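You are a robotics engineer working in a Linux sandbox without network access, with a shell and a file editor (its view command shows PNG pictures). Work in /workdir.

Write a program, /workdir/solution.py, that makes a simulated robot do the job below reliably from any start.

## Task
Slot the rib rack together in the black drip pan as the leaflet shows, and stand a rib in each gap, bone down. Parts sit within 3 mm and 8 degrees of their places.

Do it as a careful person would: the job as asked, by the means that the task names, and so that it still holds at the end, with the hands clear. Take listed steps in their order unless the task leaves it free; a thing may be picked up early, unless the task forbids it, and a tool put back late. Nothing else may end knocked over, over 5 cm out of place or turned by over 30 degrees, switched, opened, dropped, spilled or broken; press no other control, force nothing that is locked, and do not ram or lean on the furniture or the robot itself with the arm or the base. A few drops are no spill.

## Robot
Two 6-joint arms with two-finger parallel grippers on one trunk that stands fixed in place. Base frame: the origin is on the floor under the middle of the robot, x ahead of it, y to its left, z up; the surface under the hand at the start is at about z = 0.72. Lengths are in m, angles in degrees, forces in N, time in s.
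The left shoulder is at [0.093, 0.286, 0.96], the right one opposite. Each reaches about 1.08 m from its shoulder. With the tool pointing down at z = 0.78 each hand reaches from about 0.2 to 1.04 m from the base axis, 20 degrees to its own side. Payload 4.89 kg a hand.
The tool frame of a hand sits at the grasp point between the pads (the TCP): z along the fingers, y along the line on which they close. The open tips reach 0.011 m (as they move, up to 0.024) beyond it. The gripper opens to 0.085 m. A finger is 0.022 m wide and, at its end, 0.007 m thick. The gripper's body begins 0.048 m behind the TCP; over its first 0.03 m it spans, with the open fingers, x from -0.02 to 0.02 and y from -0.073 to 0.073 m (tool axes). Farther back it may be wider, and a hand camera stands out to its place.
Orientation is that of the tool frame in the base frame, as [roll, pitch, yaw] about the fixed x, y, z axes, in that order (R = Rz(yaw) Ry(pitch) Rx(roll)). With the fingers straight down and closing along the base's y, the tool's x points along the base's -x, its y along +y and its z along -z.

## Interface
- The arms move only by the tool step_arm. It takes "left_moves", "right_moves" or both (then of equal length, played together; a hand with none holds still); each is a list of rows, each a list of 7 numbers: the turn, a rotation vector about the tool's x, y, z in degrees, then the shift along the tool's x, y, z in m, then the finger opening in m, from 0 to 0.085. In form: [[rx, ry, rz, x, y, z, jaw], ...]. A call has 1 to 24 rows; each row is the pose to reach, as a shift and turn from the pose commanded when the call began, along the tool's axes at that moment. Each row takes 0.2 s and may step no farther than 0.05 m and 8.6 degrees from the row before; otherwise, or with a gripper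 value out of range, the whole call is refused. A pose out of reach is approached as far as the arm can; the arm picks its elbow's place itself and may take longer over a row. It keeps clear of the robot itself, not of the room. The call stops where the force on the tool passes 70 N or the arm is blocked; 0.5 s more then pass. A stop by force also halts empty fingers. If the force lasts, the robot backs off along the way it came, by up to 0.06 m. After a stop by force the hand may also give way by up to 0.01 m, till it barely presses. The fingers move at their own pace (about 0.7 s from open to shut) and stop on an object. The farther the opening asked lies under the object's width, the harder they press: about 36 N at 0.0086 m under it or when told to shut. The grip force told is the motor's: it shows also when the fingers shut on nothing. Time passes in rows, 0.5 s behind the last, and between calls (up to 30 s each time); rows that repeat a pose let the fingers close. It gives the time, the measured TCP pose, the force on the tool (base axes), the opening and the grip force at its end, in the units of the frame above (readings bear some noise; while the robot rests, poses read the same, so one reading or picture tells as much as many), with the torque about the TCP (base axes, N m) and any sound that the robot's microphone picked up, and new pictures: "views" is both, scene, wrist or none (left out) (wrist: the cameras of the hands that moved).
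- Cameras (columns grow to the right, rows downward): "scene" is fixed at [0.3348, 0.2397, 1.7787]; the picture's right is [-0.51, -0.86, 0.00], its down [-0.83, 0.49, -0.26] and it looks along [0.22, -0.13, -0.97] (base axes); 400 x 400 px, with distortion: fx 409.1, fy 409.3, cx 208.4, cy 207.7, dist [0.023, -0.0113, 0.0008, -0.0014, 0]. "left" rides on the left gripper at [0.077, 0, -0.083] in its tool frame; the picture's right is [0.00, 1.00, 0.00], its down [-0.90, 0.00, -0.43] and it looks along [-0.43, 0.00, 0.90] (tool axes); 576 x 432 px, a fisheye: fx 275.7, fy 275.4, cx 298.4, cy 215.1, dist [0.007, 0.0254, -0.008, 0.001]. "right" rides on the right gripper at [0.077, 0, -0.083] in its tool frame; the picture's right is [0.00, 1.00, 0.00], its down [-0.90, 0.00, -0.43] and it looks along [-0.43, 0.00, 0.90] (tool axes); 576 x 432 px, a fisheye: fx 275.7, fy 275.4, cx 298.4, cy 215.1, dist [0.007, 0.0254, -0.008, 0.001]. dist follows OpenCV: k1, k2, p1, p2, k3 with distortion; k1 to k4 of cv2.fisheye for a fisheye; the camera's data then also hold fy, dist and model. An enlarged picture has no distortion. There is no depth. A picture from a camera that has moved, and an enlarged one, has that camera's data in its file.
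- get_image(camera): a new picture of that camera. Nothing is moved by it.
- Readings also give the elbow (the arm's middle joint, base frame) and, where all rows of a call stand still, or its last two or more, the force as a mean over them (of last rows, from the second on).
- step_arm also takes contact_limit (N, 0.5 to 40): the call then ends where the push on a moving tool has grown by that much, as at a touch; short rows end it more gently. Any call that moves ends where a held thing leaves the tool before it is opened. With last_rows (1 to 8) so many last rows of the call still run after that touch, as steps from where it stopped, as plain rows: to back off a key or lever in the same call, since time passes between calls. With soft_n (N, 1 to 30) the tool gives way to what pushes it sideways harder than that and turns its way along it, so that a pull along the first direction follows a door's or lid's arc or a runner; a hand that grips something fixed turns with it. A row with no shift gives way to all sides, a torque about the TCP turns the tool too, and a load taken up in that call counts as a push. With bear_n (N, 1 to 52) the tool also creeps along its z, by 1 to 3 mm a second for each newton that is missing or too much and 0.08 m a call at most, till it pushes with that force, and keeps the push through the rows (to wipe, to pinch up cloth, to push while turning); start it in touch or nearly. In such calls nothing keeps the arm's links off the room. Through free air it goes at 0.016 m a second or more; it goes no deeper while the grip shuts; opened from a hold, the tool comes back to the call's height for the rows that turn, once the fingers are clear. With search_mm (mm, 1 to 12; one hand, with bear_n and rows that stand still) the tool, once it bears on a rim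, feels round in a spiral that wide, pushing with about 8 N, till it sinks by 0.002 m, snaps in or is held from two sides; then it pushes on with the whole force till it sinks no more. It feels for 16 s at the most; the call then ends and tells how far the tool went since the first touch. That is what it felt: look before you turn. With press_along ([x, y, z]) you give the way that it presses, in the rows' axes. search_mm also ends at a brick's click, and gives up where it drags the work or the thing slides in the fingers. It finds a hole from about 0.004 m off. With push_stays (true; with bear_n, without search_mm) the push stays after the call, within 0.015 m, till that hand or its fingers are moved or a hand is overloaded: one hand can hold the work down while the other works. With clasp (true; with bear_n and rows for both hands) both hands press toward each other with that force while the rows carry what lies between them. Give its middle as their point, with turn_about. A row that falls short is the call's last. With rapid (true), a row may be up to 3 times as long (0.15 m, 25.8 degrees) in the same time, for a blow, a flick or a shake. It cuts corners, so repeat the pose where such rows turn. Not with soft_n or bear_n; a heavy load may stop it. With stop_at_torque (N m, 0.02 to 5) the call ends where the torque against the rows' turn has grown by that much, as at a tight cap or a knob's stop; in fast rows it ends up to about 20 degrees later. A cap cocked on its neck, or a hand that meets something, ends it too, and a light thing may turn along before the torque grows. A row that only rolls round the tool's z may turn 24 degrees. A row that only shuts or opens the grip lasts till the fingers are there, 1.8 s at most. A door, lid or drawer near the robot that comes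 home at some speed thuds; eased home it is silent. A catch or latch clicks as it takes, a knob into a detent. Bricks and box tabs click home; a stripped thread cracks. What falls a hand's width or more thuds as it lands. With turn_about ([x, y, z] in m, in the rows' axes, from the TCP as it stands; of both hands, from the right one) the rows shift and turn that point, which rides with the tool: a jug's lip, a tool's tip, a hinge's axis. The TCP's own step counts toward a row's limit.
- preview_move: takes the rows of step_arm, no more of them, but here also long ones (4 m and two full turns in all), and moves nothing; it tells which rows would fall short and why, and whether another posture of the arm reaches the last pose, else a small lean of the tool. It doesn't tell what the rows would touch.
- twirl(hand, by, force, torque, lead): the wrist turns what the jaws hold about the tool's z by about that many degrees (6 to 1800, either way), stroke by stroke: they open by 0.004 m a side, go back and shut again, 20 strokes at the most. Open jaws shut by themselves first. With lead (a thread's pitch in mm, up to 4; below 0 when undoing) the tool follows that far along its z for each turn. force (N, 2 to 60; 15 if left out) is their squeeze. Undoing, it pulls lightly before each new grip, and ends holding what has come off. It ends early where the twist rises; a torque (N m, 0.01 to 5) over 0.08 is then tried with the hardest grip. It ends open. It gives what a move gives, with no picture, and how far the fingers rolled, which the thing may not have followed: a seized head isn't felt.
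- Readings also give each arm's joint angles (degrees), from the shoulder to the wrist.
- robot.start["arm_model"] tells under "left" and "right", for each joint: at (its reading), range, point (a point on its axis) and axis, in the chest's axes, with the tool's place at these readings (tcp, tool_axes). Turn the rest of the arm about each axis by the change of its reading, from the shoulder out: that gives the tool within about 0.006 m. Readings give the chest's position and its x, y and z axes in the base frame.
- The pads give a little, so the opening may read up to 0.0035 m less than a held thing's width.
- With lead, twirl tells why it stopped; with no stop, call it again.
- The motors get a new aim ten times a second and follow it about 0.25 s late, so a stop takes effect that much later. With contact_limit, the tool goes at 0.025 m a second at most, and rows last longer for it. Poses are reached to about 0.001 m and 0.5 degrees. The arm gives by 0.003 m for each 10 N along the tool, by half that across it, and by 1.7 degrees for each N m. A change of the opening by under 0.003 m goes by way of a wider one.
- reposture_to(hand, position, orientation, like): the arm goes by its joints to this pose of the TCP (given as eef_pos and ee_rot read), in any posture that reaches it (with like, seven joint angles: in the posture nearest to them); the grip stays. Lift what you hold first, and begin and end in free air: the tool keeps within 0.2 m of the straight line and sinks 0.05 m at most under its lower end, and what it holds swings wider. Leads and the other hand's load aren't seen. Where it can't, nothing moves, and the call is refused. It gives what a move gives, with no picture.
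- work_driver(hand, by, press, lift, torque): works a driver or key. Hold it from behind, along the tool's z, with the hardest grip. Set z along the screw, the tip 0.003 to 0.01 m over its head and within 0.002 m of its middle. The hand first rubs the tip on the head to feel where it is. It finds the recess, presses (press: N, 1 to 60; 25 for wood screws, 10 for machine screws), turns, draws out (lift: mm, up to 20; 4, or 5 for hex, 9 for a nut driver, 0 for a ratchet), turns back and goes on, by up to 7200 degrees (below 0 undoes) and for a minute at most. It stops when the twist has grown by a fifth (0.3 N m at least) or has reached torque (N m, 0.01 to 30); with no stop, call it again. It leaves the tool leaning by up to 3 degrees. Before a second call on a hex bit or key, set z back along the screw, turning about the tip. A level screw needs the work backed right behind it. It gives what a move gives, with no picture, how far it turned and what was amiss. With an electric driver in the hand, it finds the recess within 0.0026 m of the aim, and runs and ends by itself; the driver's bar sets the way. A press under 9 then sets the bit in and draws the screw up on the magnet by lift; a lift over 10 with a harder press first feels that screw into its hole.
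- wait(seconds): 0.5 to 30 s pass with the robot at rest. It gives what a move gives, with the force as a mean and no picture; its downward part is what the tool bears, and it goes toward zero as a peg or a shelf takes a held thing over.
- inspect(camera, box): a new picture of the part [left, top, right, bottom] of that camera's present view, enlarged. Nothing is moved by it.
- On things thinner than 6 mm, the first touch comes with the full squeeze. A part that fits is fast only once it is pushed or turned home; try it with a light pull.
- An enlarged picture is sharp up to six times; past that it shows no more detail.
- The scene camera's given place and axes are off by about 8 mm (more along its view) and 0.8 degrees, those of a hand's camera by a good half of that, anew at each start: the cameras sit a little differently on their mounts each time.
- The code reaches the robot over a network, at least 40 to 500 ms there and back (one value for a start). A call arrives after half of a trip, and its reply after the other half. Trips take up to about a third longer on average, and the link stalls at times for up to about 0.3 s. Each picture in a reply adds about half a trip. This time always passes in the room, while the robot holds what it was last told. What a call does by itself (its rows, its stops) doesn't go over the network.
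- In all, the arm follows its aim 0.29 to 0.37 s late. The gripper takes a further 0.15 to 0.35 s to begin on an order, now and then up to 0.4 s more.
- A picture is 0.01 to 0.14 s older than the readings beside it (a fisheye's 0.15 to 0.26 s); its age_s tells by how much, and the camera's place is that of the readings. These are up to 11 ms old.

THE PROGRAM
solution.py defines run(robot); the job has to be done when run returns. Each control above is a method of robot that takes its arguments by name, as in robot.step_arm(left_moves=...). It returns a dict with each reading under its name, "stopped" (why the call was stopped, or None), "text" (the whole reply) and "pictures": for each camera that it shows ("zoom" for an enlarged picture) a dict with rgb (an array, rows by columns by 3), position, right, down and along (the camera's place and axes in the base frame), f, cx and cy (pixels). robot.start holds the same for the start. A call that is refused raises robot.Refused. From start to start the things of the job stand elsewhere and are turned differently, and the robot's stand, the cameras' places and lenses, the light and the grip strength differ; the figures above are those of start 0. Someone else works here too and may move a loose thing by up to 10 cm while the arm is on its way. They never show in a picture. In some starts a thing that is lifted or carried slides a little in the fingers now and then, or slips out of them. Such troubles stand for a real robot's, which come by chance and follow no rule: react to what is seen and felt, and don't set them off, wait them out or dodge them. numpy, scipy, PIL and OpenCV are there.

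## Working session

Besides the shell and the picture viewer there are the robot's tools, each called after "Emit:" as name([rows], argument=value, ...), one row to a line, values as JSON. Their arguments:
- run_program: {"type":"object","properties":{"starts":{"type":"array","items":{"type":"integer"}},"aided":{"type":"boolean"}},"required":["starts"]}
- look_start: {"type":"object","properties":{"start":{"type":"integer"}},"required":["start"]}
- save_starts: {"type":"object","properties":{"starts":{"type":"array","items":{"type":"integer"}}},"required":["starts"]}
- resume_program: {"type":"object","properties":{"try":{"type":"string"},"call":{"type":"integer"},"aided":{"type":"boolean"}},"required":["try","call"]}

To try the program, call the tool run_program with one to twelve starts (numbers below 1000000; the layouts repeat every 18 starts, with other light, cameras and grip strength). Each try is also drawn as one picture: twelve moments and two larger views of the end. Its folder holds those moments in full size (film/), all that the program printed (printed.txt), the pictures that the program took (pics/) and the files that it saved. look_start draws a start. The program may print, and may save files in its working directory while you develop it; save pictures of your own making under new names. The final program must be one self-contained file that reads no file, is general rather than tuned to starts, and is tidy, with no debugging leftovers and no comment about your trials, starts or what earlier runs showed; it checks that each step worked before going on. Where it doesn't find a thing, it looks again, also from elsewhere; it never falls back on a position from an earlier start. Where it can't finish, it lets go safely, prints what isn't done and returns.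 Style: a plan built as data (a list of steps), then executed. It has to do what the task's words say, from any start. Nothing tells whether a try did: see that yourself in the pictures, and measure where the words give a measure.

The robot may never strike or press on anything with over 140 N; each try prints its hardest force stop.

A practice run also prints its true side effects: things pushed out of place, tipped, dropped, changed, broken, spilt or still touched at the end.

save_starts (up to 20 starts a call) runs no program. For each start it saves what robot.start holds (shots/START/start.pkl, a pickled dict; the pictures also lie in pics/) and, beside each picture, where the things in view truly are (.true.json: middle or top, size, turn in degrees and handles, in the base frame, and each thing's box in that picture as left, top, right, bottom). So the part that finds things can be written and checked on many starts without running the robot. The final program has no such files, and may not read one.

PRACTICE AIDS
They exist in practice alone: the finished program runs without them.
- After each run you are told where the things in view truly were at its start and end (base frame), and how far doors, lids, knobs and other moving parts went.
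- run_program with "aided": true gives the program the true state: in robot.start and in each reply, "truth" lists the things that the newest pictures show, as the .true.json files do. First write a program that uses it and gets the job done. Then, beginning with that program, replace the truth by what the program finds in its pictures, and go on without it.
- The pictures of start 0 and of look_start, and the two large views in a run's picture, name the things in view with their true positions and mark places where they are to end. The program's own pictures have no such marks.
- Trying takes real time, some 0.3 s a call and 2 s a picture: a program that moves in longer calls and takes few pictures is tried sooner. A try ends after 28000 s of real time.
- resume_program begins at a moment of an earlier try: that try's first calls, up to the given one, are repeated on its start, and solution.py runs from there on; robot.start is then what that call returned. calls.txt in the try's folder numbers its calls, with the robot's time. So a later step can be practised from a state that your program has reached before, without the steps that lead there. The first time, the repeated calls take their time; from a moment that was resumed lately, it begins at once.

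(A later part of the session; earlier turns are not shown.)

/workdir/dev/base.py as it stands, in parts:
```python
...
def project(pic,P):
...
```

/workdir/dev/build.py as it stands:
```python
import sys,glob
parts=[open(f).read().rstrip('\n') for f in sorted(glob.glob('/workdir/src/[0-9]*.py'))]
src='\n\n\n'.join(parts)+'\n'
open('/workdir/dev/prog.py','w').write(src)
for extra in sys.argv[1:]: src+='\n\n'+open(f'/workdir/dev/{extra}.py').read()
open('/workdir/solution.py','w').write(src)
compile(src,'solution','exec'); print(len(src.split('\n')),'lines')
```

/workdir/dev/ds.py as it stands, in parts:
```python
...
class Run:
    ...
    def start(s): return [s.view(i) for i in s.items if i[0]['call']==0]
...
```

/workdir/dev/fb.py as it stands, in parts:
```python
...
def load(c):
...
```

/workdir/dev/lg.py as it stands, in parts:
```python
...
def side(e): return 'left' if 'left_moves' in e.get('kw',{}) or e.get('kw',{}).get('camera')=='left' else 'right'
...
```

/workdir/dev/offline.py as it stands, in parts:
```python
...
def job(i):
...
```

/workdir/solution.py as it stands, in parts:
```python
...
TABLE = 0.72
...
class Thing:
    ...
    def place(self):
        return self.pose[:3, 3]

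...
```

```bash
cd /workdir/dev; python3 brief.py '043_start264' '043_start267' '043_start271' '043_start262' '043_start272'; cat lg.py; cat p1.py; cat offline.py | head -60; ls ../runs/043_start264; cat ../src/45_fallen.py
```

```text
043_start264 raL SLIP-rail@77 take:Dropped(@77 ff=96/0.64 g(0,1) shove@106 ff=92/0.75 g(0,1) hand_over@152 raR diR diR diL w4 shove@261 g(0,0) shove@273 g(0,0) diR SLIP-divider@293 lower:Dropped(@293 ff=62/0.51 g(0,1) shove@331 ff=69/0.48 g(0,1) shove@368 ff=62/0.65 g(0,1) shove@398 ff=63/0.63 g(0,1) shove@428 ff=64/0.63 g(0,1) shove@459 ff=63/0.66 g(0,1) shove@490 ff=64/0.62 g(0,1) shove@521 ff=65/0.71 g(0,1)
043_start267 raL SLIP-rail@45 lower:Dropped(@45 ff=0/0.49 g(0,1) raL shove@104 ff=41/0.47 g(0,1) shove@142 ff=41/0.36 g(0,1) shove@179 ff=43/0.33 ff=33/0.36 ff=2/0.47 g(0,1) raN@262 raN@272 shove@279 ff=41/0.45 g(0,1) shove@316 ff=41/0.35 ff=73/0.34 ff=0/0.58 g(0,1) raN@398 raN@408 shove@415 ff=42/0.40 ff=44/0.41 ff=112/0.36 ff=67/0.31 ff=74/0.34 ff=3/0.44 g(0,1)
043_start271 raL raL SLIP-rail@84 lower:Dropped(@84 ff=1/0.64 g(0,1) raL diR diR SLIP-divider@198 take:Dropped(@198 ff=36/0.61 g(0,1) shove@230 ff=40/0.47 g(0,1) shove@266 ff=48/0.31 ff=39/0.64 ff=1/0.38 g(0,1) shove@327 ff=39/0.51 g(0,1) !!360:stopped in row 5 (left hand):  !!362:stopped in row 3 (left hand):  !!363:stopped in row 1 (left hand):  take:Trouble(@363
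043_start262 SLIP-rail@44 take:Dropped(@44 g(0,0) raL raL diL diL SLIP-divider@129 lower:Dropped(@129 ff=107/0.44 g(0,1) diL shove@187 ff=35/0.32 ff=101/0.34 ff=115/0.74 g(0,1) shove@260 ff=116/0.52 g(0,1) shove@291 ff=116/0.66 g(0,1) shove@321 ff=112/0.65 g(0,1) hand_over@366 diR shove@392 g(0,0) diL shove@426 g(0,0) diL
043_start272 raL raL SLIP-rail@67 lower:Dropped(@67 ff=1/0.62 g(0,1) raL diR diR SLIP-divider@150 lower:Dropped(@150 ff=59/0.50 g(0,1) shove@187 ff=59/0.57 g(0,1) shove@217 ff=53/0.51 g(0,1) diL diL shove@299 g(0,0) diR shove@346 g(0,0) diL
import pickle,sys,glob,numpy as np
np.set_printoptions(suppress=True,precision=4,linewidth=200)
def L(d): return pickle.load(open(glob.glob(f'/workdir/runs/{d}*')[0]+'/log.pkl','rb'))
def side(e): return 'left' if 'left_moves' in e.get('kw',{}) or e.get('kw',{}).get('camera')=='left' else 'right'
if __name__=='__main__':
    log=L(sys.argv[1]); a,b=(int(sys.argv[2]),int(sys.argv[3])) if len(sys.argv)>3 else (0,-1)
    kind=sys.argv[4] if len(sys.argv)>4 else None; last={}
    for e in log:
        if 'note' in e:
            n=e['note']
            if n[0]=='crash': n=(n[0],n[1][-120:].replace('\n',' '))
            if b<0 or a<=e['call']<=b: print(e['call'],round(e['clock']),*[(np.round(x[:3,3],4) if getattr(x,'shape',0)==(4,4) else round(float(x),4) if isinstance(x,float) else x) for x in n][:6])
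            continue
        if e['notes'] or (e.get('stopped') and 'as much as' not in e['stopped']): print('  !!',e['call'],e.get('clock'),[s for s in e['stack'] if s not in('play','move','g','call','_slipping')][:3],e['notes'],(e.get('stopped') or '')[:90])
        if a<=e['call']<=b:
            s=side(e); st=[x for x in e['stack'] if x not in('play','move','g','call','_slipping','run')][:2]
            if s+'_eef_pos' in e: print(e['call'],e['clock'],s[0],*st,e[s+'_eef_pos'],e[s+'_ee_rot'],'w',e[s+'_width'],'F',e[s+'_force'],'STOP' if e['stopped'] else '',end=' ')
            else: print(e['call'],'pic',s[0],*st,end=' ')
            if kind:
                now={tuple(t['centre'])+(t['yaw'],t['tilt']) for t in e['truth'] if kind in t['name']}
                print(*[x for x in now if x not in last],end=''); last.update(dict.fromkeys(now))
            print()
from lg import *
log=pickle.load(open(sys.argv[1]+'/log.pkl','rb')); lo,hi=int(sys.argv[2]),int(sys.argv[3])
np.set_printoptions(suppress=True,precision=4,linewidth=220)
for e in log:
    if not lo<=e['call']<=hi: continue
    if 'note' in e: print('      note',[x[:3,3] if isinstance(x,np.ndarray) and x.shape==(4,4) else x for x in e['note']]); continue
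    if 'left_eef_pos' not in e: continue
    s=side(e); st=[x for x in e['stack'] if x not in('play','move','g','call','_slipping','run')][:2]
    pan=[(t['centre'],t.get('turn',t.get('yaw'))) for t in e['truth'] if 'pan' in t['name']]
    print(e['call'],round(e['clock'],1),s[0],'/'.join(st),e[s+'_eef_pos'],e[s+'_ee_rot'],'F',e[s+'_force'],'w',e[s+'_width'],e.get('stopped'),pan,e.get('text','')[:0])
from ds import *
from reach import truth
class R: pass
_ST={}
def stands():
    if not _ST:
        for d in sorted(glob.glob('/workdir/runs/01[4-9]_*')):
            if not os.path.exists(d+'/log.pkl'): continue
            n=int(d.split('start')[1])%18
            for e in pickle.load(open(d+'/log.pkl','rb')):
                T=things(e.get('truth',[]))
                if n not in _ST and sum(t.kind in('rail','divider') for t in T)==7 and any(t.kind=='stand' for t in T): _ST[n]=T
    return _ST
def job(i):
    r=R(); r.start=pickle.load(open(f'/workdir/shots/{i}/start.pkl','rb')); j=Job(r)
    T=things([t for t in truth(i) if 'centre' in t]); g=lambda k:[t for t in T if t.kind==k]
    j.pan=(g('pan') or [find_pan(j.first_views)[0]])[0]; j.stand=(g('stand') or [None])[0]; j.ribs=g('rib'); j.shrub=j.pan.place[:2]+SHRUB_CORNER
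    j.leaflet=Thing('leaflet',shift(j.pan.place[0]+0.24,j.pan.place[1],TABLE)@turn('z',90)@turn('x',20)@shift(0,-0.04,0.14))
    j.stock=g('rail')+g('divider')
    if j.stand is not None and len(j.stock)<7:
        j.stock=[Thing('rail',j.stand.pose@shift(0,y,0.0155)) for y in(-0.07,-0.035)]+[Thing('divider',j.stand.pose@shift(x,y,0.0295)) for x,y in((-.076,0),(.076,0),(-.076,.035),(.076,.035),(-.076,.07))]
    return j
def regular(i):
    j=job(i); out=[]; t0=time.time()
    if j.stand is None: return f'{i} no stand'
    for st in PLAN:
        if st.action!='fit_plate': continue
        for _ in range(2):
            P=j.plates_for(st); g=None
            for p in P:
                g=j.plan_grip(p,j.seat(st))
                if g: break
            if g: out.append(f"{g.hand.side[0]}{g.cost:.1f}"); j.forget(p); j.rack.append(st); break
            u=j.plan_push(P[0],j.seat(st))
            if not u: out.append('NOPUSH'); break
            out.append(f"[{u.hand.side[0]} {np.linalg.norm(u.stroke)*1000:.0f} t{180-tilt(u.tool):.0f} h{heading(u.tool):.0f} {u.cost:.1f}]"); P[0].pose=moved(P[0].pose,u.stroke-0.01*unit(u.stroke))
    loose=list(j.ribs); out.append('|')
    for st in gaps():
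        gs=[(j.plan_grip(r,j.seat(st)),r) for r in loose]
        if not gs: break
        g,r=min(gs,key=lambda x:x[0].cost if x[0] else 99); loose.remove(r)
        out.append(f"{g.hand.side[0]}{g.cost:.1f}" if g else 'none'+str(r.place[:2])); r.pose=j.seat(st)
    return ' '.join([str(i),str(j.pan.place[:2]),*out,f'{time.time()-t0:.0f}s'])
if __name__=='__main__':
    from multiprocessing import Pool
    with Pool(2) as p:
        for l in p.imap(regular,range(18)): print(l)
calls.txt
film
film.png
log.pkl
mount.pkl
pics
printed.txt
solution.py
# ---------------------------------------------------------------- plates that have fallen

def plate_corners(kind):
    half, _, top = np.array(SIZE[kind]) / 2
    cut = CHAMFER[kind]
    one_end = np.array([(half, 0, -top), (half, 0, top - cut - 1e-4), (half - cut, 0, top)])
    return np.vstack([one_end, one_end[::-1] * [-1, 1, 1]])


@cache
def plate_lines(kind, spacing):
    """Points and directions on a plate's long sides, its ends and its slots, and last on its bare face."""
    ring, (length, _, height) = plate_corners(kind), SIZE[kind]
    slots, mouth = (SLOTS, height / 2) if kind == "rail" else (RAILS, -height / 2)
    walls = [lattice(np.r_[slots - 0.002, slots + 0.002], [0], [mouth - np.sign(mouth) * depth])
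             for depth in (0.004, 0.012)]
    face = lattice(length * np.linspace(-0.36, 0.36, 8), [0], mouth * np.linspace(-0.7, 0.1, 4))
    sides = [along_lines(ring[[k]], ring[[(k + 1) % 6]], spacing * length / 0.09) for k in (2, 5)]
    ends = [along_lines(ring[k:k + 2], ring[k + 1:k + 3], spacing * height / 0.06) for k in (0, 3)]
    return [*sides, *ends, along_lines(*walls, spacing), (face, np.resize(np.eye(3)[[0, 2, 0]], face.shape))]


def placed(lines, poses):
    """A model's points and directions in the room, for each of its poses."""
    turned = poses[:, :3, :3].transpose(0, 2, 1)
    return lines[0] @ turned + poses[:, None, :3, 3], lines[1] @ turned


def edge_share(points, directions, views, covers=(), normals=None):
    """For each row of points, how much of it lies on edges in the pictures that show its face."""
    total, count = 0.4, 1.0
    for view in views:
        strength, weight = view.edges(points, directions)
        weight = weight * ~hidden(view, points.reshape(-1, 3), covers).reshape(weight.shape)
        if normals is not None:
            weight = weight * ramp(np.abs((unit(view.eye - points) * normals[:, None]).sum(axis=-1)), 0.1, 0.4)
        total, count = total + (strength * weight).mean(axis=-1), count + weight.mean(axis=-1)
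    return total / count


def outline_scores(kind, poses, views, covers=(), spacing=0.009):
    """For each pose of a plate, how well all parts of its outline lie on edges while none crosses its face."""
    *parts, face = (edge_share(*placed(lines, poses), views, covers, poses[:, :3, 1] if number > 1 else None)
                    for number, lines in enumerate(plate_lines(kind, spacing)))
    return np.prod(parts, axis=0) ** (1 / len(parts)) - 0.5 * face


def straight_edges(view, centre, half):
    """The long straight edges of a picture, each as two points on a level plane."""
    cell = 0.0008
    xs, ys = (c + np.arange(-half, half, cell) for c in centre[:2])
    grid = np.stack([*np.meshgrid(xs, ys), np.full((len(ys), len(xs)), TABLE + 0.05)], axis=-1)
    ends = [np.zeros((0, 2, 2))]
    for channel in np.moveaxis(view.sample(view.shade, grid), 2, 0)[::2]:
        found = cv2.createLineSegmentDetector(scale=0.6).detect(np.uint8(np.clip(105 * channel - 337, 0, 255)))[0]
        ends += [] if found is None else [found.reshape(-1, 2, 2)]
    ends = grid[0, 0] + cell * np.pad(np.vstack(ends), [(0, 0), (0, 0), (0, 1)])
    long = np.linalg.norm(ends[:, 1] - ends[:, 0], axis=1) > 0.035
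    return ends[long & (view.sample(view.open_area, ends.mean(axis=1)) > 0.5)]


def level_lines(views, centre, half):
    """The nearly level lines in the room on which edges of several pictures agree, the clearest first."""
    edges = [straight_edges(view, centre, half) for view in views]
    found, sources = [np.zeros((0, 2, 3))], []
    for i, j in combinations(range(len(views)), 2):
        eye, rays, theirs = views[i].eye, edges[i] - views[i].eye, edges[j] - views[j].eye
        normals = unit(np.cross(theirs[:, 0], theirs[:, 1]))
        with np.errstate(all="ignore"):
            depths = (normals @ (views[j].eye - eye))[:, None, None] / np.einsum("nk,mek->nme", normals, rays)
            lines = eye + rays * depths[..., None]
            likely = ((np.abs(lines[..., 2] - TABLE - 0.055) < 0.06).all(axis=-1)
                      & (np.abs(unit(lines[..., 1, :] - lines[..., 0, :])[..., 2]) < 0.35)
                      & (np.linalg.norm(lines.mean(axis=2) - edges[j].mean(axis=1)[:, None], axis=-1) < 0.09))
        found.append(lines[likely])
        sources += [{(j, n), (i, m)} for n, m in np.argwhere(likely)]
    lines = np.vstack(found)
    spans = lines[:, 1:] - lines[:, :1]
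    scores = edge_share(lines[:, :1] + np.linspace(0, 1, 10)[:, None] * spans, unit(spans), views)
    scores -= 0.3 * np.abs(unit(spans)[:, 0, 2])
    kept, used = np.zeros((0, 2, 3)), set()
    for k in np.argsort(-scores)[:(scores > 0.4).sum()]:
        if not used & sources[k]:
            used |= sources[k]
            aside = np.linalg.norm(np.cross(lines[k] - kept[:, :1], unit(kept[:, 1:] - kept[:, :1])), axis=-1)
            between_middles = np.linalg.norm((lines[k] - kept).mean(axis=1), axis=1)
            if not ((aside.max(axis=1) < 0.003) & (between_middles < 0.03)).any():
                kept = np.vstack([kept, lines[None, k]])
    return kept[:200]


def refine_fallen(plate, views, covers, freedom):
    """Fits a plate to its whole outline. Returns its pose and how well that outline shows."""
    body = np.vstack([plate_corners(plate.kind) + (0, side, 0) for side in (-0.0012, 0.0012)])

    def response(view, rows, scale):
        return np.linalg.norm(step_across(pixel_values(view.shade, rows)), axis=-1) / 0.3

    pose = fit_outline(plate, views, lambda view, pose: silhouette(view, pose, body, 0.003), response, freedom,
                       (0.004, 0.0025, 0.0015), covers)[0]
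    return pose, outline_scores(plate.kind, pose[None], views, covers, 0.004)[0]


def settle_lean(plate, views, covers):
    """The plate with its lean put right: by its outline if only its upper edge was fitted, and flat if nearly so."""
    if tilt(plate.pose) < 15:
        top, rolls = shift(z=plate.size[2] / 2), np.arange(-32, 33, 4)
        poses = np.array([plate.pose @ top @ turn("x", roll) @ inverse(top) for roll in rolls])
        return plate.at(poses[(outline_scores(plate.kind, poses, views, covers, 0.004) + 0.1 * (rolls == 0)).argmax()])
    if abs(tilt(plate.pose) - 90) > 8:
        return plate
    flat = plate.at(plate.pose @ turn("x", np.degrees(np.arctan(plate.pose[2, 2] / plate.pose[2, 1]))))
    return plate.at(refine_fallen(flat, views, covers, np.multiply(FREE, (1, 1, 1, 0, 1, 1)))[0])


def bedded(plate, things):
    """A flat plate, lowered onto what bears it if it seems to hover just over that."""
    points = carry(plate.pose, plate.size * lattice(np.linspace(-0.36, 0.36, 15), [0], (-0.3, 0, 0.3)))
    gap = min(points[:, 2].min() - TABLE, *(box_distance(points, thing).min() for thing in things)) - plate.size[1] / 2
    return plate.at(raised(plate.pose, -gap)) if abs(tilt(plate.pose) - 90) < 8 and 0 < gap < 0.003 else plate


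def plates_along(kind, line, views):
    """The likeliest poses of a plate that has a long side on this line, with rough scores."""
    length, _, height = SIZE[kind]
    way, play = unit(line[1] - line[0]), max(length - np.linalg.norm(line[1] - line[0]), 0) / 2 + 0.006
    axis = (shift(*line.mean(axis=0)) @ turn("z", np.degrees(np.arctan2(way[1], way[0])))
            @ turn("y", -np.degrees(np.arcsin(way[2]))))
    slides = np.array([shift(along) for along in np.arange(-play, play, 0.002)])
    guesses = []
    for side in (1, -1):
        poses = np.array([axis @ turn("x", roll) @ shift(z=-side * height / 2) for roll in range(-112, 113, 4)])
        poses = poses[(poses[:, 2, 3] - np.abs(poses[:, 2, 2]) * height / 2 > TABLE - 0.004) & (poses[:, 2, 2] < 0.96)]
        if len(poses):
            far_side = edge_share(*placed(plate_lines(kind, 0.012)[side > 0], poses), views)
            for pose in poses[np.argsort(-far_side)[:3]]:
                scores = outline_scores(kind, pose @ slides, views, spacing=0.014)
                guesses.append((scores.max(), pose @ slides[scores.argmax()]))
    if line[:, 2].min() > TABLE + height:
        rounds = (((1, 0.003, 5), (2, 0.006, 5), (5, 0.02, 3)), ((0, play, len(slides)),),
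                  ((1, 0.001, 3), (2, 0.003, 5), (4, 0.03, 3), (5, 0.01, 3)))
        pose, score = search_pose(axis @ shift(z=-height / 2),
                                  lambda poses: edge_scores(kind, poses, views, spacing=0.005), rounds)
        guesses.append((score - 0.28, pose))
    return guesses


def same_place(a, b):
    along, across, over = np.abs(carry(inverse(a), b[:3, 3]))
    return along < 0.015 and across < 0.005 and over < 0.008 and a[:3, 2] @ b[:3, 2] > 0.95


def overlaps(plate, others):
    """Whether a good part of a plate lies where other plates are."""
    return sum((box_distance(body_points(plate), other) < 0.003).mean() for other in others) > 0.6


def rate_fallen(plate, views, covers):
    """A plate fitted by its outline, and its score; if it stands, by its upper edge, which is more easily mistaken."""
    stands = tilt(plate.pose) < 15
    pose, score = refine_plate(plate, views) if stands else refine_fallen(plate, views, covers, FREE)
    return plate.at(pose), score - 0.28 * stands


def find_fallen(kind, views, centre, covers):
    """The plate that shows most clearly near a centre apart from the known things, however it lies, and its score."""
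    plates = [thing for thing in covers if thing.kind in CHAMFER]
    guesses = [guess for line in level_lines(views, centre, 0.18)
               if all(box_distance(line, plate).max() > 0.003 for plate in plates)
               for guess in plates_along(kind, line, views)]
    tried = []
    for _, guess in sorted(guesses, key=lambda guess: -guess[0]):
        if len(tried) < 20 and not any(same_place(guess, other) for other in tried):
            tried.append(guess)
    fits = [rate_fallen(Thing(kind, guess), views, covers) for guess in tried]
    return max((fit for fit in fits if not overlaps(fit[0], plates)), key=lambda fit: fit[1], default=(None, 0.0))
```

```bash
cd /workdir/dev; for r in 264 267 271; do ls ../runs/043_start$r/pics | tail -4; ls ../runs/043_start$r/film | tail -3; done; python3 p1.py ../runs/043_start271 340 366 | cut -c1-330; cat mont.py
```

```text
595_left.json
595_left.png
597_left.json
597_left.png
09_906s.png
10_1088s.png
11_1248s.png
585_left.json
585_left.png
587_left.json
587_left.png
09_866s.png
10_1227s.png
11_1349s.png
403_left.json
403_left.png
405_left.json
405_left.png
09_553s.png
10_697s.png
11_821s.png
340 762.7 l go/travel [0.554, 0.3206, 0.9378] [180.0, -0.1, -179.7] F [-0.7, -0.5, -0.6] w 0.0852 None [([0.76, -0.007, 0.732], -90.0)] 
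342 765.4 l go/travel [0.5241, 0.2683, 0.9134] [164.4, 27.0, 172.7] F [0.8, -0.6, 0.1] w 0.0852 None [([0.76, -0.007, 0.732], -90.0)] 
344 768.5 l go/travel [0.5872, 0.3394, 0.9228] [-157.6, 7.5, -176.7] F [-0.4, -0.4, 0.5] w 0.0852 None [([0.76, -0.007, 0.732], -90.0)] 
346 772.0 l go/travel [0.5894, 0.2894, 0.9365] [-179.8, 10.1, -130.0] F [-0.2, 1.0, 0.0] w 0.0852 None [([0.76, -0.007, 0.732], -90.0)] 
348 776.8 l go/travel [0.5891, 0.3272, 0.9367] [-179.9, 9.8, 130.0] F [-0.5, 0.2, 0.7] w 0.0852 None [([0.76, -0.007, 0.732], -90.0)] 
350 780.3 l go/travel [0.5182, 0.3425, 0.9136] [-166.2, 29.2, -173.1] F [0.5, -0.1, 0.6] w 0.0852 None [] 
      note ['find_fallen', array([0.6193, 0.3105, 0.7641]), '39/0.51']
352 796.4 l go/travel [0.6636, 0.2379, 0.8792] [147.7, -8.3, -174.8] F [0.6, -0.3, -0.2] w 0.0852 None [([0.76, -0.007, 0.732], -90.0)] 
354 798.8 l go/travel [0.6093, 0.2577, 0.8939] [157.3, 11.0, 175.5] F [-1.0, -0.1, 0.1] w 0.0852 None [([0.76, -0.007, 0.732], -90.0)] 
356 801.4 l go/travel [0.6627, 0.2628, 0.8957] [167.7, -9.4, -177.9] F [-0.1, 0.5, -0.4] w 0.0852 None [([0.76, -0.007, 0.732], -90.0)] 
      note ['gather', 'divider', 0, 1]
358 807.3 l go/travel [0.5807, 0.258, 0.8711] [-142.0, 0.3, -172.2] F [0.7, 0.8, 0.1] w 0.0501 None [([0.76, -0.007, 0.732], -90.0)] 
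360 809.4 l go/travel [0.5785, 0.3385, 0.8714] [-141.8, 0.5, -172.3] F [0.7, 0.5, 0.4] w 0.0501 stopped in row 5 (left hand): the arm was blocked (hand on something outside); the commanded pose is now the measured one [([0.76, -0.007, 0.732], -90.0)] 
361 810.5 l go/travel [0.5788, 0.338, 0.9013] [-141.9, 0.5, -172.3] F [-0.4, 0.2, -0.4] w 0.0501 None [([0.76, -0.007, 0.732], -90.0)] 
362 811.7 l go/travel [0.5776, 0.34, 0.8918] [-141.9, 0.7, -172.6] F [-0.7, -0.4, -2.0] w 0.0501 stopped in row 3 (left hand): the arm was blocked; the commanded pose is now the measured one [([0.76, -0.007, 0.732], -90.0)] 
363 814.0 l go/travel [0.5756, 0.3373, 0.8925] [-141.7, 0.2, -173.2] F [3.8, 2.9, 1.5] w 0.0501 stopped in row 1 (left hand): the arm was blocked (hand on something outside); the commanded pose is now the measured one [([0.76, -0.007, 0.732], -90.0)] 
      note ['take', 'raised', 'Trouble("the left hand\'s way is blocked")']
364 816.1 l withdraw/_run [0.5747, 0.3364, 0.895] [-141.7, 0.1, -173.3] F [0.2, -0.1, -0.5] w 0.0853 None [([0.76, -0.007, 0.732], -90.0)] 
365 819.0 l go/park [0.3589, 0.3812, 1.0491] [-179.8, 0.0, 179.8] F [-0.7, -0.2, -0.3] w 0.0853 None [] 
366 820.9 r withdraw/_run [0.4232, -0.5526, 1.0534] [-179.9, -0.1, -179.7] F [0.2, 0.0, 0.6] w 0.0854 None [] 
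import sys
from PIL import Image
out=sys.argv[1]; cols=int(sys.argv[2]); fs=sys.argv[3:]
ims=[]
for f in fs:
    rot=f.endswith(':r')
    im=Image.open(f[:-2] if rot else f).convert('RGB')
    ims.append(im.rotate(180) if rot else im)
w=max(i.width for i in ims); h=max(i.height for i in ims)
W=Image.new('RGB',(w*cols,h*((len(ims)+cols-1)//cols)))
for k,i in enumerate(ims): W.paste(i,((k%cols)*w,(k//cols)*h))
W.save(out)
```

```bash
cd /workdir/dev; R=../runs; python3 mont.py /tmp/m1.png 3 $R/043_start264/pics/595_left.png $R/043_start264/pics/597_left.png $R/043_start267/pics/585_left.png $R/043_start267/pics/587_left.png $R/043_start271/pics/403_left.png $R/043_start271/pics/405_left.png; python3 mont.py /tmp/m2.png 3 $R/043_start264/film/11* $R/043_start267/film/11* $R/043_start271/film/11*; sed -n 355,368p $R/043_start271/calls.txt | cut -c1-200; cat $R/043_start271/printed.txt
```

```text
355 799.1 s get_image
356 801.4 s step_arm
357 801.6 s get_image
358 807.3 s step_arm
359 807.6 s get_image
360 809.4 s step_arm
361 810.5 s step_arm
362 811.7 s step_arm
363 814.0 s step_arm
364 816.1 s step_arm
365 819.0 s step_arm
366 820.9 s step_arm
Stopped: the left hand's way is blocked. Not done: divider 3 across the rails; divider 4 across the rails; divider 5 across the rails; hands clear.
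```

View /tmp/m1.png

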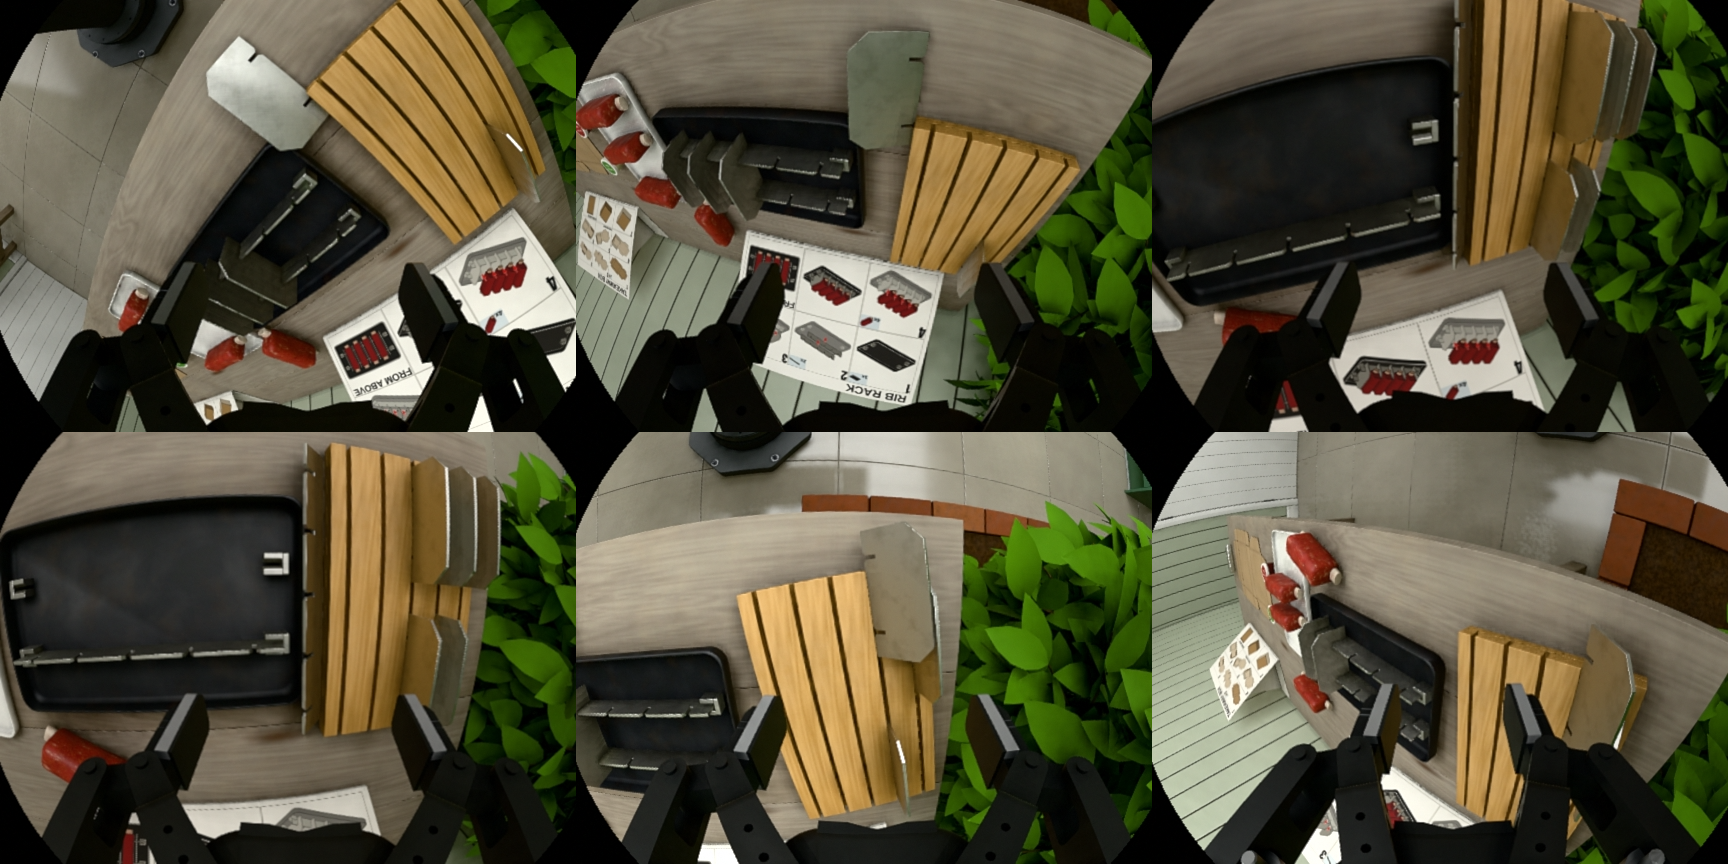

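View /workdir/runs/043_start271/film.png

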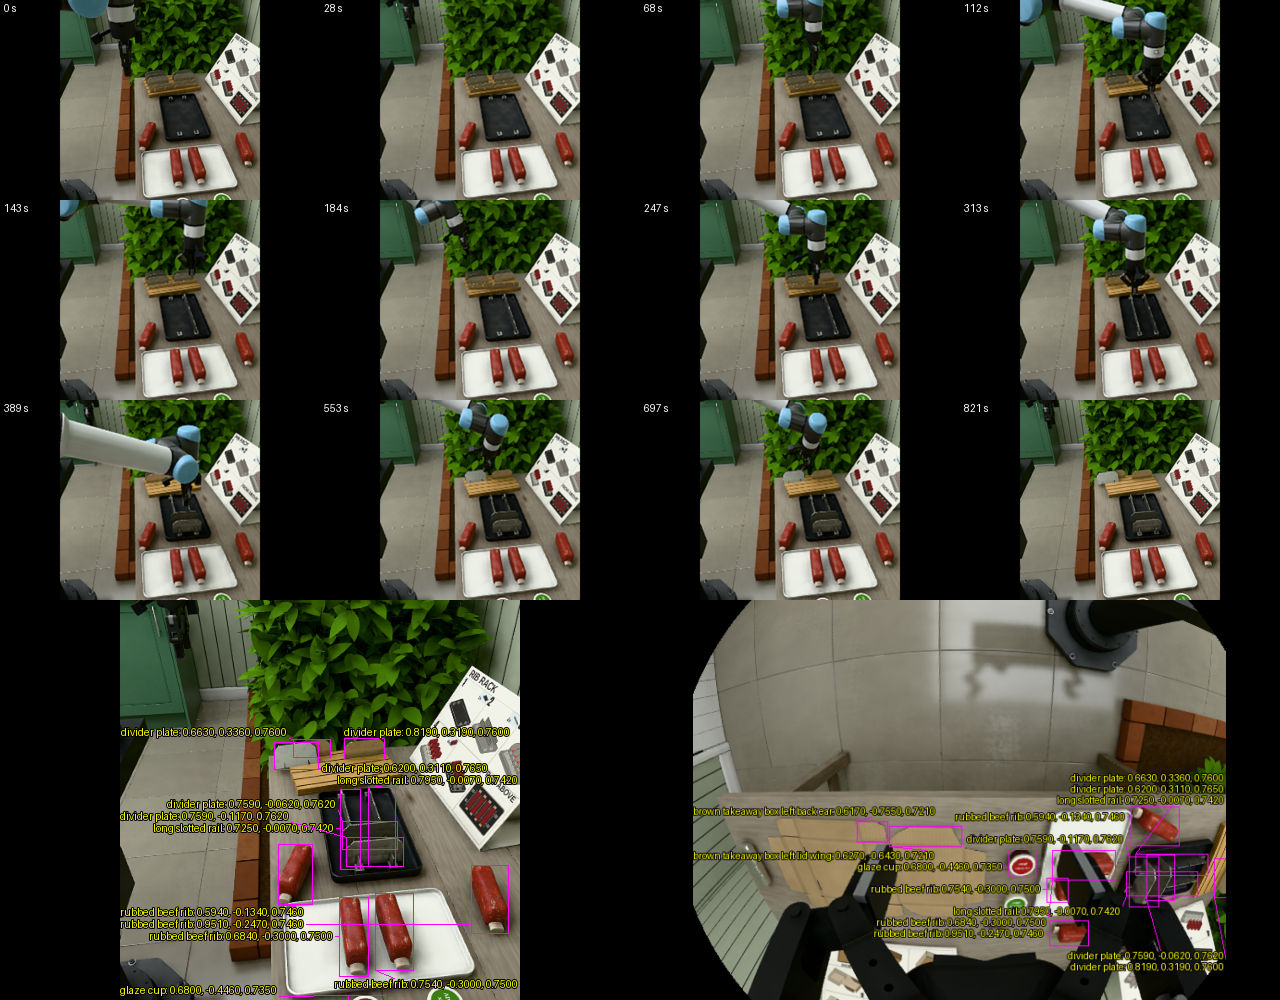

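```bash
cd /workdir/dev; cat > sh1.py <<'E'
from lg import *
log=pickle.load(open(sys.argv[1]+'/log.pkl','rb')); kind=sys.argv[2]
np.set_printoptions(suppress=True,precision=3,linewidth=220)
pan=None; lastT=None
for e in log:
    if 'note' in e:
        n=e['note']
        if n[0]=='shove': print('   == shove',n[2],'stroke',n[3],'cost',round(n[4],1),'top',n[5],'est',(n[1][:3,3]-pan))
        continue
    for t in e['truth']:
        if 'pan' in t['name']: pan=np.array(t['centre'])*[1,1,0]+[0,0,.72]
    odd=[(tuple((np.array(t['centre'])-pan).round(3).tolist()),t['yaw'],t['tilt']) for t in e['truth'] if kind in t['name'] and t['tilt']>12 and t['centre'][2]<0.78]
    if odd and odd!=lastT: print(e['call'],'truth',odd); lastT=odd
    if 'shove' in e['stack'] and 'go' not in e['stack'] and 'left_eef_pos' in e:
        s=side(e); print('  ',e['call'],s[0],np.array(e[s+'_eef_pos'])-pan,e[s+'_ee_rot'],e[s+'_force'],(e.get('stopped') or '')[:20])
E
python3 sh1.py ../runs/043_start267 rail | head -80; python3 sh1.py ../runs/043_start264 divider | tail -60
```

```text
44 truth [((-0.004, 0.165, 0.015), 0.0, 39)]
   100 r [-0.158  0.166  0.083] [179.9, -0.1, -90.9] [0.4, 0.7, -0.3] 
   101 r [-0.158  0.166  0.039] [179.9, 0.0, -90.9] [0.0, 0.6, -0.5] 
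102 truth [((0.038, 0.164, 0.015), 0.0, 39)]
   102 r [-0.109  0.165  0.039] [179.9, -0.1, -90.9] [-1.2, 0.3, 1.0] 
   103 r [-0.114  0.165  0.038] [179.9, 0.0, -90.9] [0.4, 0.0, -0.4] 
   104 r [-0.114  0.164  0.129] [180.0, 0.0, -90.9] [0.1, 1.3, 0.3] 
   == shove right stroke [ 0.05  -0.001  0.   ] cost 30.0 top False est [-0.006  0.162  0.016]
   138 l [0.187 0.156 0.082] [-179.9, -27.9, 44.4] [0.1, 0.4, 1.0] 
   139 l [0.187 0.155 0.036] [-179.9, -27.9, 44.4] [-0.1, -0.3, -0.7] 
140 truth [((-0.025, 0.165, 0.015), 0.0, 39)]
   140 l [0.119 0.155 0.038] [179.9, -27.9, 44.9] [-0.2, 1.0, 0.4] stopped in row 15 (l
   141 l [0.125 0.156 0.037] [180.0, -27.9, 44.9] [0.2, -0.8, -0.7] 
   142 l [0.124 0.156 0.128] [179.9, -28.0, 44.9] [0.4, 0.6, 0.9] 
   == shove left stroke [-0.07  0.    0.  ] cost 30.0 top False est [0.04  0.164 0.014]
   175 r [-0.175  0.167  0.079] [-179.7, 0.1, 179.3] [0.0, -0.1, -0.1] 
   176 r [-0.176  0.167  0.034] [-179.7, 0.0, 179.3] [0.4, 0.7, -0.4] 
177 truth [((-0.002, 0.165, 0.015), 0.0, 39)]
   177 r [-0.153  0.166  0.034] [-179.7, 0.1, 179.3] [0.6, -0.3, -0.9] stopped in row 7 (ri
   178 r [-0.16   0.166  0.034] [-179.8, 0.1, 179.3] [0.2, -1.0, -0.6] 
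   179 r [-0.162  0.167  0.124] [-179.8, 0.1, 179.3] [1.1, 0.6, -0.7] 
   == shove right stroke [ 0.07  -0.001 -0.   ] cost 30.0 top False est [-0.024  0.165  0.014]
   275 r [-0.157  0.155  0.075] [180.0, -0.2, -90.5] [-0.8, -0.2, 0.6] 
   276 r [-0.156  0.153  0.031] [180.0, -0.2, -90.6] [-0.3, -0.2, 0.0] 
277 truth [((0.025, 0.164, 0.015), 0.0, 39)]
   277 r [-0.123  0.152  0.031] [180.0, -0.2, -90.5] [-0.9, 0.0, -0.1] 
278 truth [((0.026, 0.164, 0.015), 0.0, 39)]
   278 r [-0.128  0.152  0.031] [-179.9, -0.2, -90.5] [0.1, 0.1, 0.8] 
   279 r [-0.127  0.152  0.121] [-179.9, -0.2, -90.6] [0.4, 0.4, 0.2] 
   == shove right stroke [ 0.035 -0.     0.   ] cost 4.1 top False est [-0.003  0.153  0.016]
   312 l [0.181 0.151 0.084] [-179.8, -28.2, 89.5] [0.4, -0.7, -0.4] 
   313 l [0.182 0.152 0.036] [-179.8, -28.2, 89.5] [0.2, 1.0, 0.0] 
314 truth [((-0.035, 0.165, 0.015), 0.0, 39)]
   314 l [0.112 0.152 0.037] [-179.9, -28.1, 89.5] [0.5, 0.3, 0.4] 
   315 l [0.118 0.152 0.037] [-179.8, -28.1, 89.5] [-0.1, -0.2, 1.6] 
   316 l [0.116 0.152 0.126] [-179.9, -28.1, 89.5] [-0.1, 0.3, 0.6] 
   == shove left stroke [-0.07   0.001  0.   ] cost 30.0 top False est [0.027 0.164 0.014]
406 truth [((-0.035, 0.164, 0.015), 0.0, 40)]
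   411 r [-0.19   0.155  0.078] [-179.8, 0.0, -90.7] [-0.1, -0.7, 1.2] 
   412 r [-0.191  0.155  0.032] [-179.8, 0.1, -90.7] [-0.3, 0.7, -0.5] 
413 truth [((-0.008, 0.164, 0.015), 0.0, 39)]
   413 r [-0.156  0.155  0.032] [-179.8, 0.1, -90.7] [-1.9, 0.0, 0.2] 
   414 r [-0.162  0.155  0.031] [-179.7, 0.1, -90.7] [-0.1, -0.9, -0.1] 
   415 r [-0.161  0.156  0.124] [-179.7, 0.1, -90.7] [1.2, 0.0, -0.5] 
   == shove right stroke [ 0.035 -0.     0.   ] cost 3.0 top False est [-0.037  0.153  0.013]
   261 l [0.134 0.269 0.153] [-180.0, -28.1, 62.8] [0.4, -0.1, 0.2] 
   == shove left stroke [-0.16   0.006 -0.   ] cost 4.2 top False est [0.13  0.279 0.04 ]
   269 l [0.136 0.273 0.11 ] [-180.0, -27.9, 89.0] [0.0, -0.7, -0.1] 
   270 l [0.137 0.273 0.064] [-180.0, -27.9, 89.0] [0.5, 0.4, -0.3] 
   271 l [0.116 0.274 0.066] [-180.0, -27.9, 88.9] [-0.8, 0.3, 0.7] stopped in row 7 (le
   272 l [0.122 0.275 0.065] [-179.9, -27.9, 88.9] [1.5, 0.9, 0.2] 
   273 l [0.121 0.274 0.156] [-180.0, -27.8, 88.9] [0.7, 0.5, 0.5] 
   == shove left stroke [-0.11   0.002 -0.   ] cost 3.4 top False est [0.057 0.287 0.04 ]
292 truth [((-0.017, 0.173, 0.016), -1.0, 62)]
   327 r [-0.096  0.176  0.081] [179.8, 0.1, -91.2] [-0.9, 0.6, -0.6] 
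   328 r [-0.099  0.175  0.038] [179.8, 0.2, -91.2] [0.0, -0.2, -1.0] 
329 truth [((0.036, 0.171, 0.017), 0.0, 61)]
   329 r [-0.03   0.173  0.039] [179.8, 0.2, -91.2] [-2.1, 1.3, 5.6] 
   330 r [-0.035  0.173  0.037] [179.9, 0.2, -91.2] [0.2, 0.3, -0.1] 
   331 r [-0.034  0.172  0.127] [179.9, 0.2, -91.2] [0.0, 0.5, 0.3] 
   == shove right stroke [ 0.07  -0.002  0.   ] cost 30.0 top False est [-0.016  0.173  0.015]
   364 l [0.118 0.17  0.087] [-179.8, -0.1, 89.5] [0.3, 0.9, -0.3] 
   365 l [0.117 0.171 0.041] [-179.8, -0.1, 89.5] [-0.3, 0.4, 0.4] 
366 truth [((-0.02, 0.174, 0.016), -2.0, 62)]
   366 l [0.046 0.172 0.04 ] [-179.9, -0.1, 89.5] [0.0, 0.6, -0.7] 
   367 l [0.052 0.172 0.041] [-179.8, -0.1, 89.5] [-0.6, 0.6, 0.1] 
   368 l [0.051 0.17  0.132] [-179.9, -0.1, 89.5] [0.1, 0.5, 0.7] 
   == shove left stroke [-0.07   0.001 -0.   ] cost 30.0 top False est [0.037 0.172 0.018]
   394 l [0.06  0.169 0.083] [-179.9, -0.1, 88.0] [0.4, -0.2, -1.2] 
   395 l [0.061 0.17  0.038] [-179.9, -0.1, 88.0] [-0.1, 0.4, -0.1] 
396 truth [((-0.074, 0.176, 0.016), -2.0, 63)]
   396 l [-0.008  0.173  0.04 ] [-180.0, -0.1, 88.0] [1.5, 2.3, 3.5] 
397 truth [((-0.075, 0.176, 0.016), -2.0, 63)]
   397 l [-0.003  0.172  0.037] [-179.8, 0.0, 88.0] [0.5, 0.0, 0.7] 
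   398 l [-0.002  0.174  0.129] [-179.9, 0.0, 88.0] [-0.6, -0.6, 0.1] 
   == shove left stroke [-0.07   0.003 -0.   ] cost 30.0 top False est [-0.019  0.173  0.016]
   424 l [0.007 0.171 0.084] [180.0, -0.1, 87.8] [0.5, -0.2, -0.8] 
   425 l [0.006 0.173 0.038] [180.0, -0.1, 87.8] [0.1, -0.4, 0.2] 
426 truth [((-0.129, 0.178, 0.016), -3.0, 64)]
   426 l [-0.063  0.176  0.038] [179.9, -0.1, 87.8] [1.7, 1.0, 2.4] 
   427 l [-0.057  0.175  0.037] [-179.9, -0.1, 87.8] [-0.4, 0.5, -0.8] 
   428 l [-0.058  0.175  0.131] [180.0, -0.1, 87.8] [-0.4, -0.5, -0.3] 
   == shove left stroke [-0.07   0.003 -0.   ] cost 30.0 top False est [-0.073  0.175  0.015]
   455 r [-0.207  0.18   0.082] [-180.0, 0.0, -93.3] [0.3, 0.0, 0.2] 
   456 r [-0.21   0.182  0.036] [-180.0, 0.0, -93.3] [0.2, 0.0, -0.1] 
457 truth [((-0.073, 0.175, 0.016), 0.0, 64)]
   457 r [-0.139  0.178  0.037] [-180.0, 0.0, -93.3] [-0.6, -0.9, 2.3] 
458 truth [((-0.073, 0.175, 0.016), -1.0, 64)]
   458 r [-0.145  0.179  0.036] [-179.9, 0.0, -93.3] [-0.2, -0.7, 1.2] 
   459 r [-0.144  0.176  0.128] [-179.9, 0.1, -93.3] [0.0, 0.3, 0.1] 
   == shove right stroke [ 0.07  -0.004  0.   ] cost 30.0 top False est [-0.128  0.177  0.015]
   486 l [0.007 0.171 0.084] [-180.0, 0.2, 89.2] [-1.0, -0.5, -0.5] 
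   487 l [0.008 0.172 0.037] [-180.0, 0.2, 89.2] [-0.4, -0.2, -0.3] 
488 truth [((-0.132, 0.178, 0.015), -2.0, 64)]
   488 l [-0.061  0.174  0.038] [179.9, 0.2, 89.3] [0.1, 0.0, 0.9] 
   489 l [-0.056  0.174  0.038] [-179.9, 0.2, 89.2] [-0.6, -0.1, 0.1] 
   490 l [-0.057  0.174  0.129] [-180.0, 0.2, 89.3] [0.6, 0.4, 0.1] 
   == shove left stroke [-0.07   0.001 -0.   ] cost 30.0 top False est [-0.072  0.174  0.015]
   517 r [-0.212  0.181  0.082] [179.9, 0.0, -92.7] [0.3, 0.4, 0.8] 
   518 r [-0.212  0.182  0.035] [179.9, 0.1, -92.7] [-0.2, -0.3, -0.1] 
519 truth [((-0.126, 0.177, 0.015), -2.0, 65)]
   519 r [-0.202  0.181  0.035] [179.9, 0.1, -92.7] [-0.6, 1.2, 0.0] stopped in row 4 (ri
   520 r [-0.207  0.181  0.035] [179.9, 0.1, -92.7] [0.0, 1.1, -0.1] 
   521 r [-0.207  0.181  0.124] [179.9, 0.1, -92.7] [0.8, 0.7, 0.1] 
   == shove right stroke [ 0.07  -0.003  0.   ] cost 30.0 top False est [-0.131  0.177  0.015]
```

```bash
cd /workdir/dev; python3 build.py; cp good_039.txt ../solution.py; cat > tb.py <<'E'
from offline import *
import base as B
tiles=[]
for i in range(18):
    j=job(i); st=pickle.load(open(f'/workdir/shots/{i}/start.pkl','rb')); pic=st['pictures']['left']
    xs=np.arange(-0.36,0.1,0.002); ys=np.arange(0.0,0.5,0.002)
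    G=np.stack([*np.meshgrid(xs,ys),np.zeros((len(ys),len(xs)))],-1)+[*j.pan.place[:2],TABLE]
    uv=B.project(pic,G.reshape(-1,3)).reshape(*G.shape[:2],2).astype('f4')
    im=cv2.remap(np.asarray(pic['rgb']),uv[...,0],uv[...,1],cv2.INTER_LINEAR)
    for x,c in((-0.2,(0,255,0)),(-0.25,(255,255,0)),(-0.3,(255,0,0))): im[::4,int((x+0.36)/0.002)]=c
    tiles.append(im[::-1])
cv2.imwrite('/tmp/m1.png',np.vstack([np.hstack(tiles[k:k+6]) for k in(0,6,12)])[...,::-1])
E
OMP_NUM_THREADS=1 python3 tb.py
```

```text
2151 lines
```

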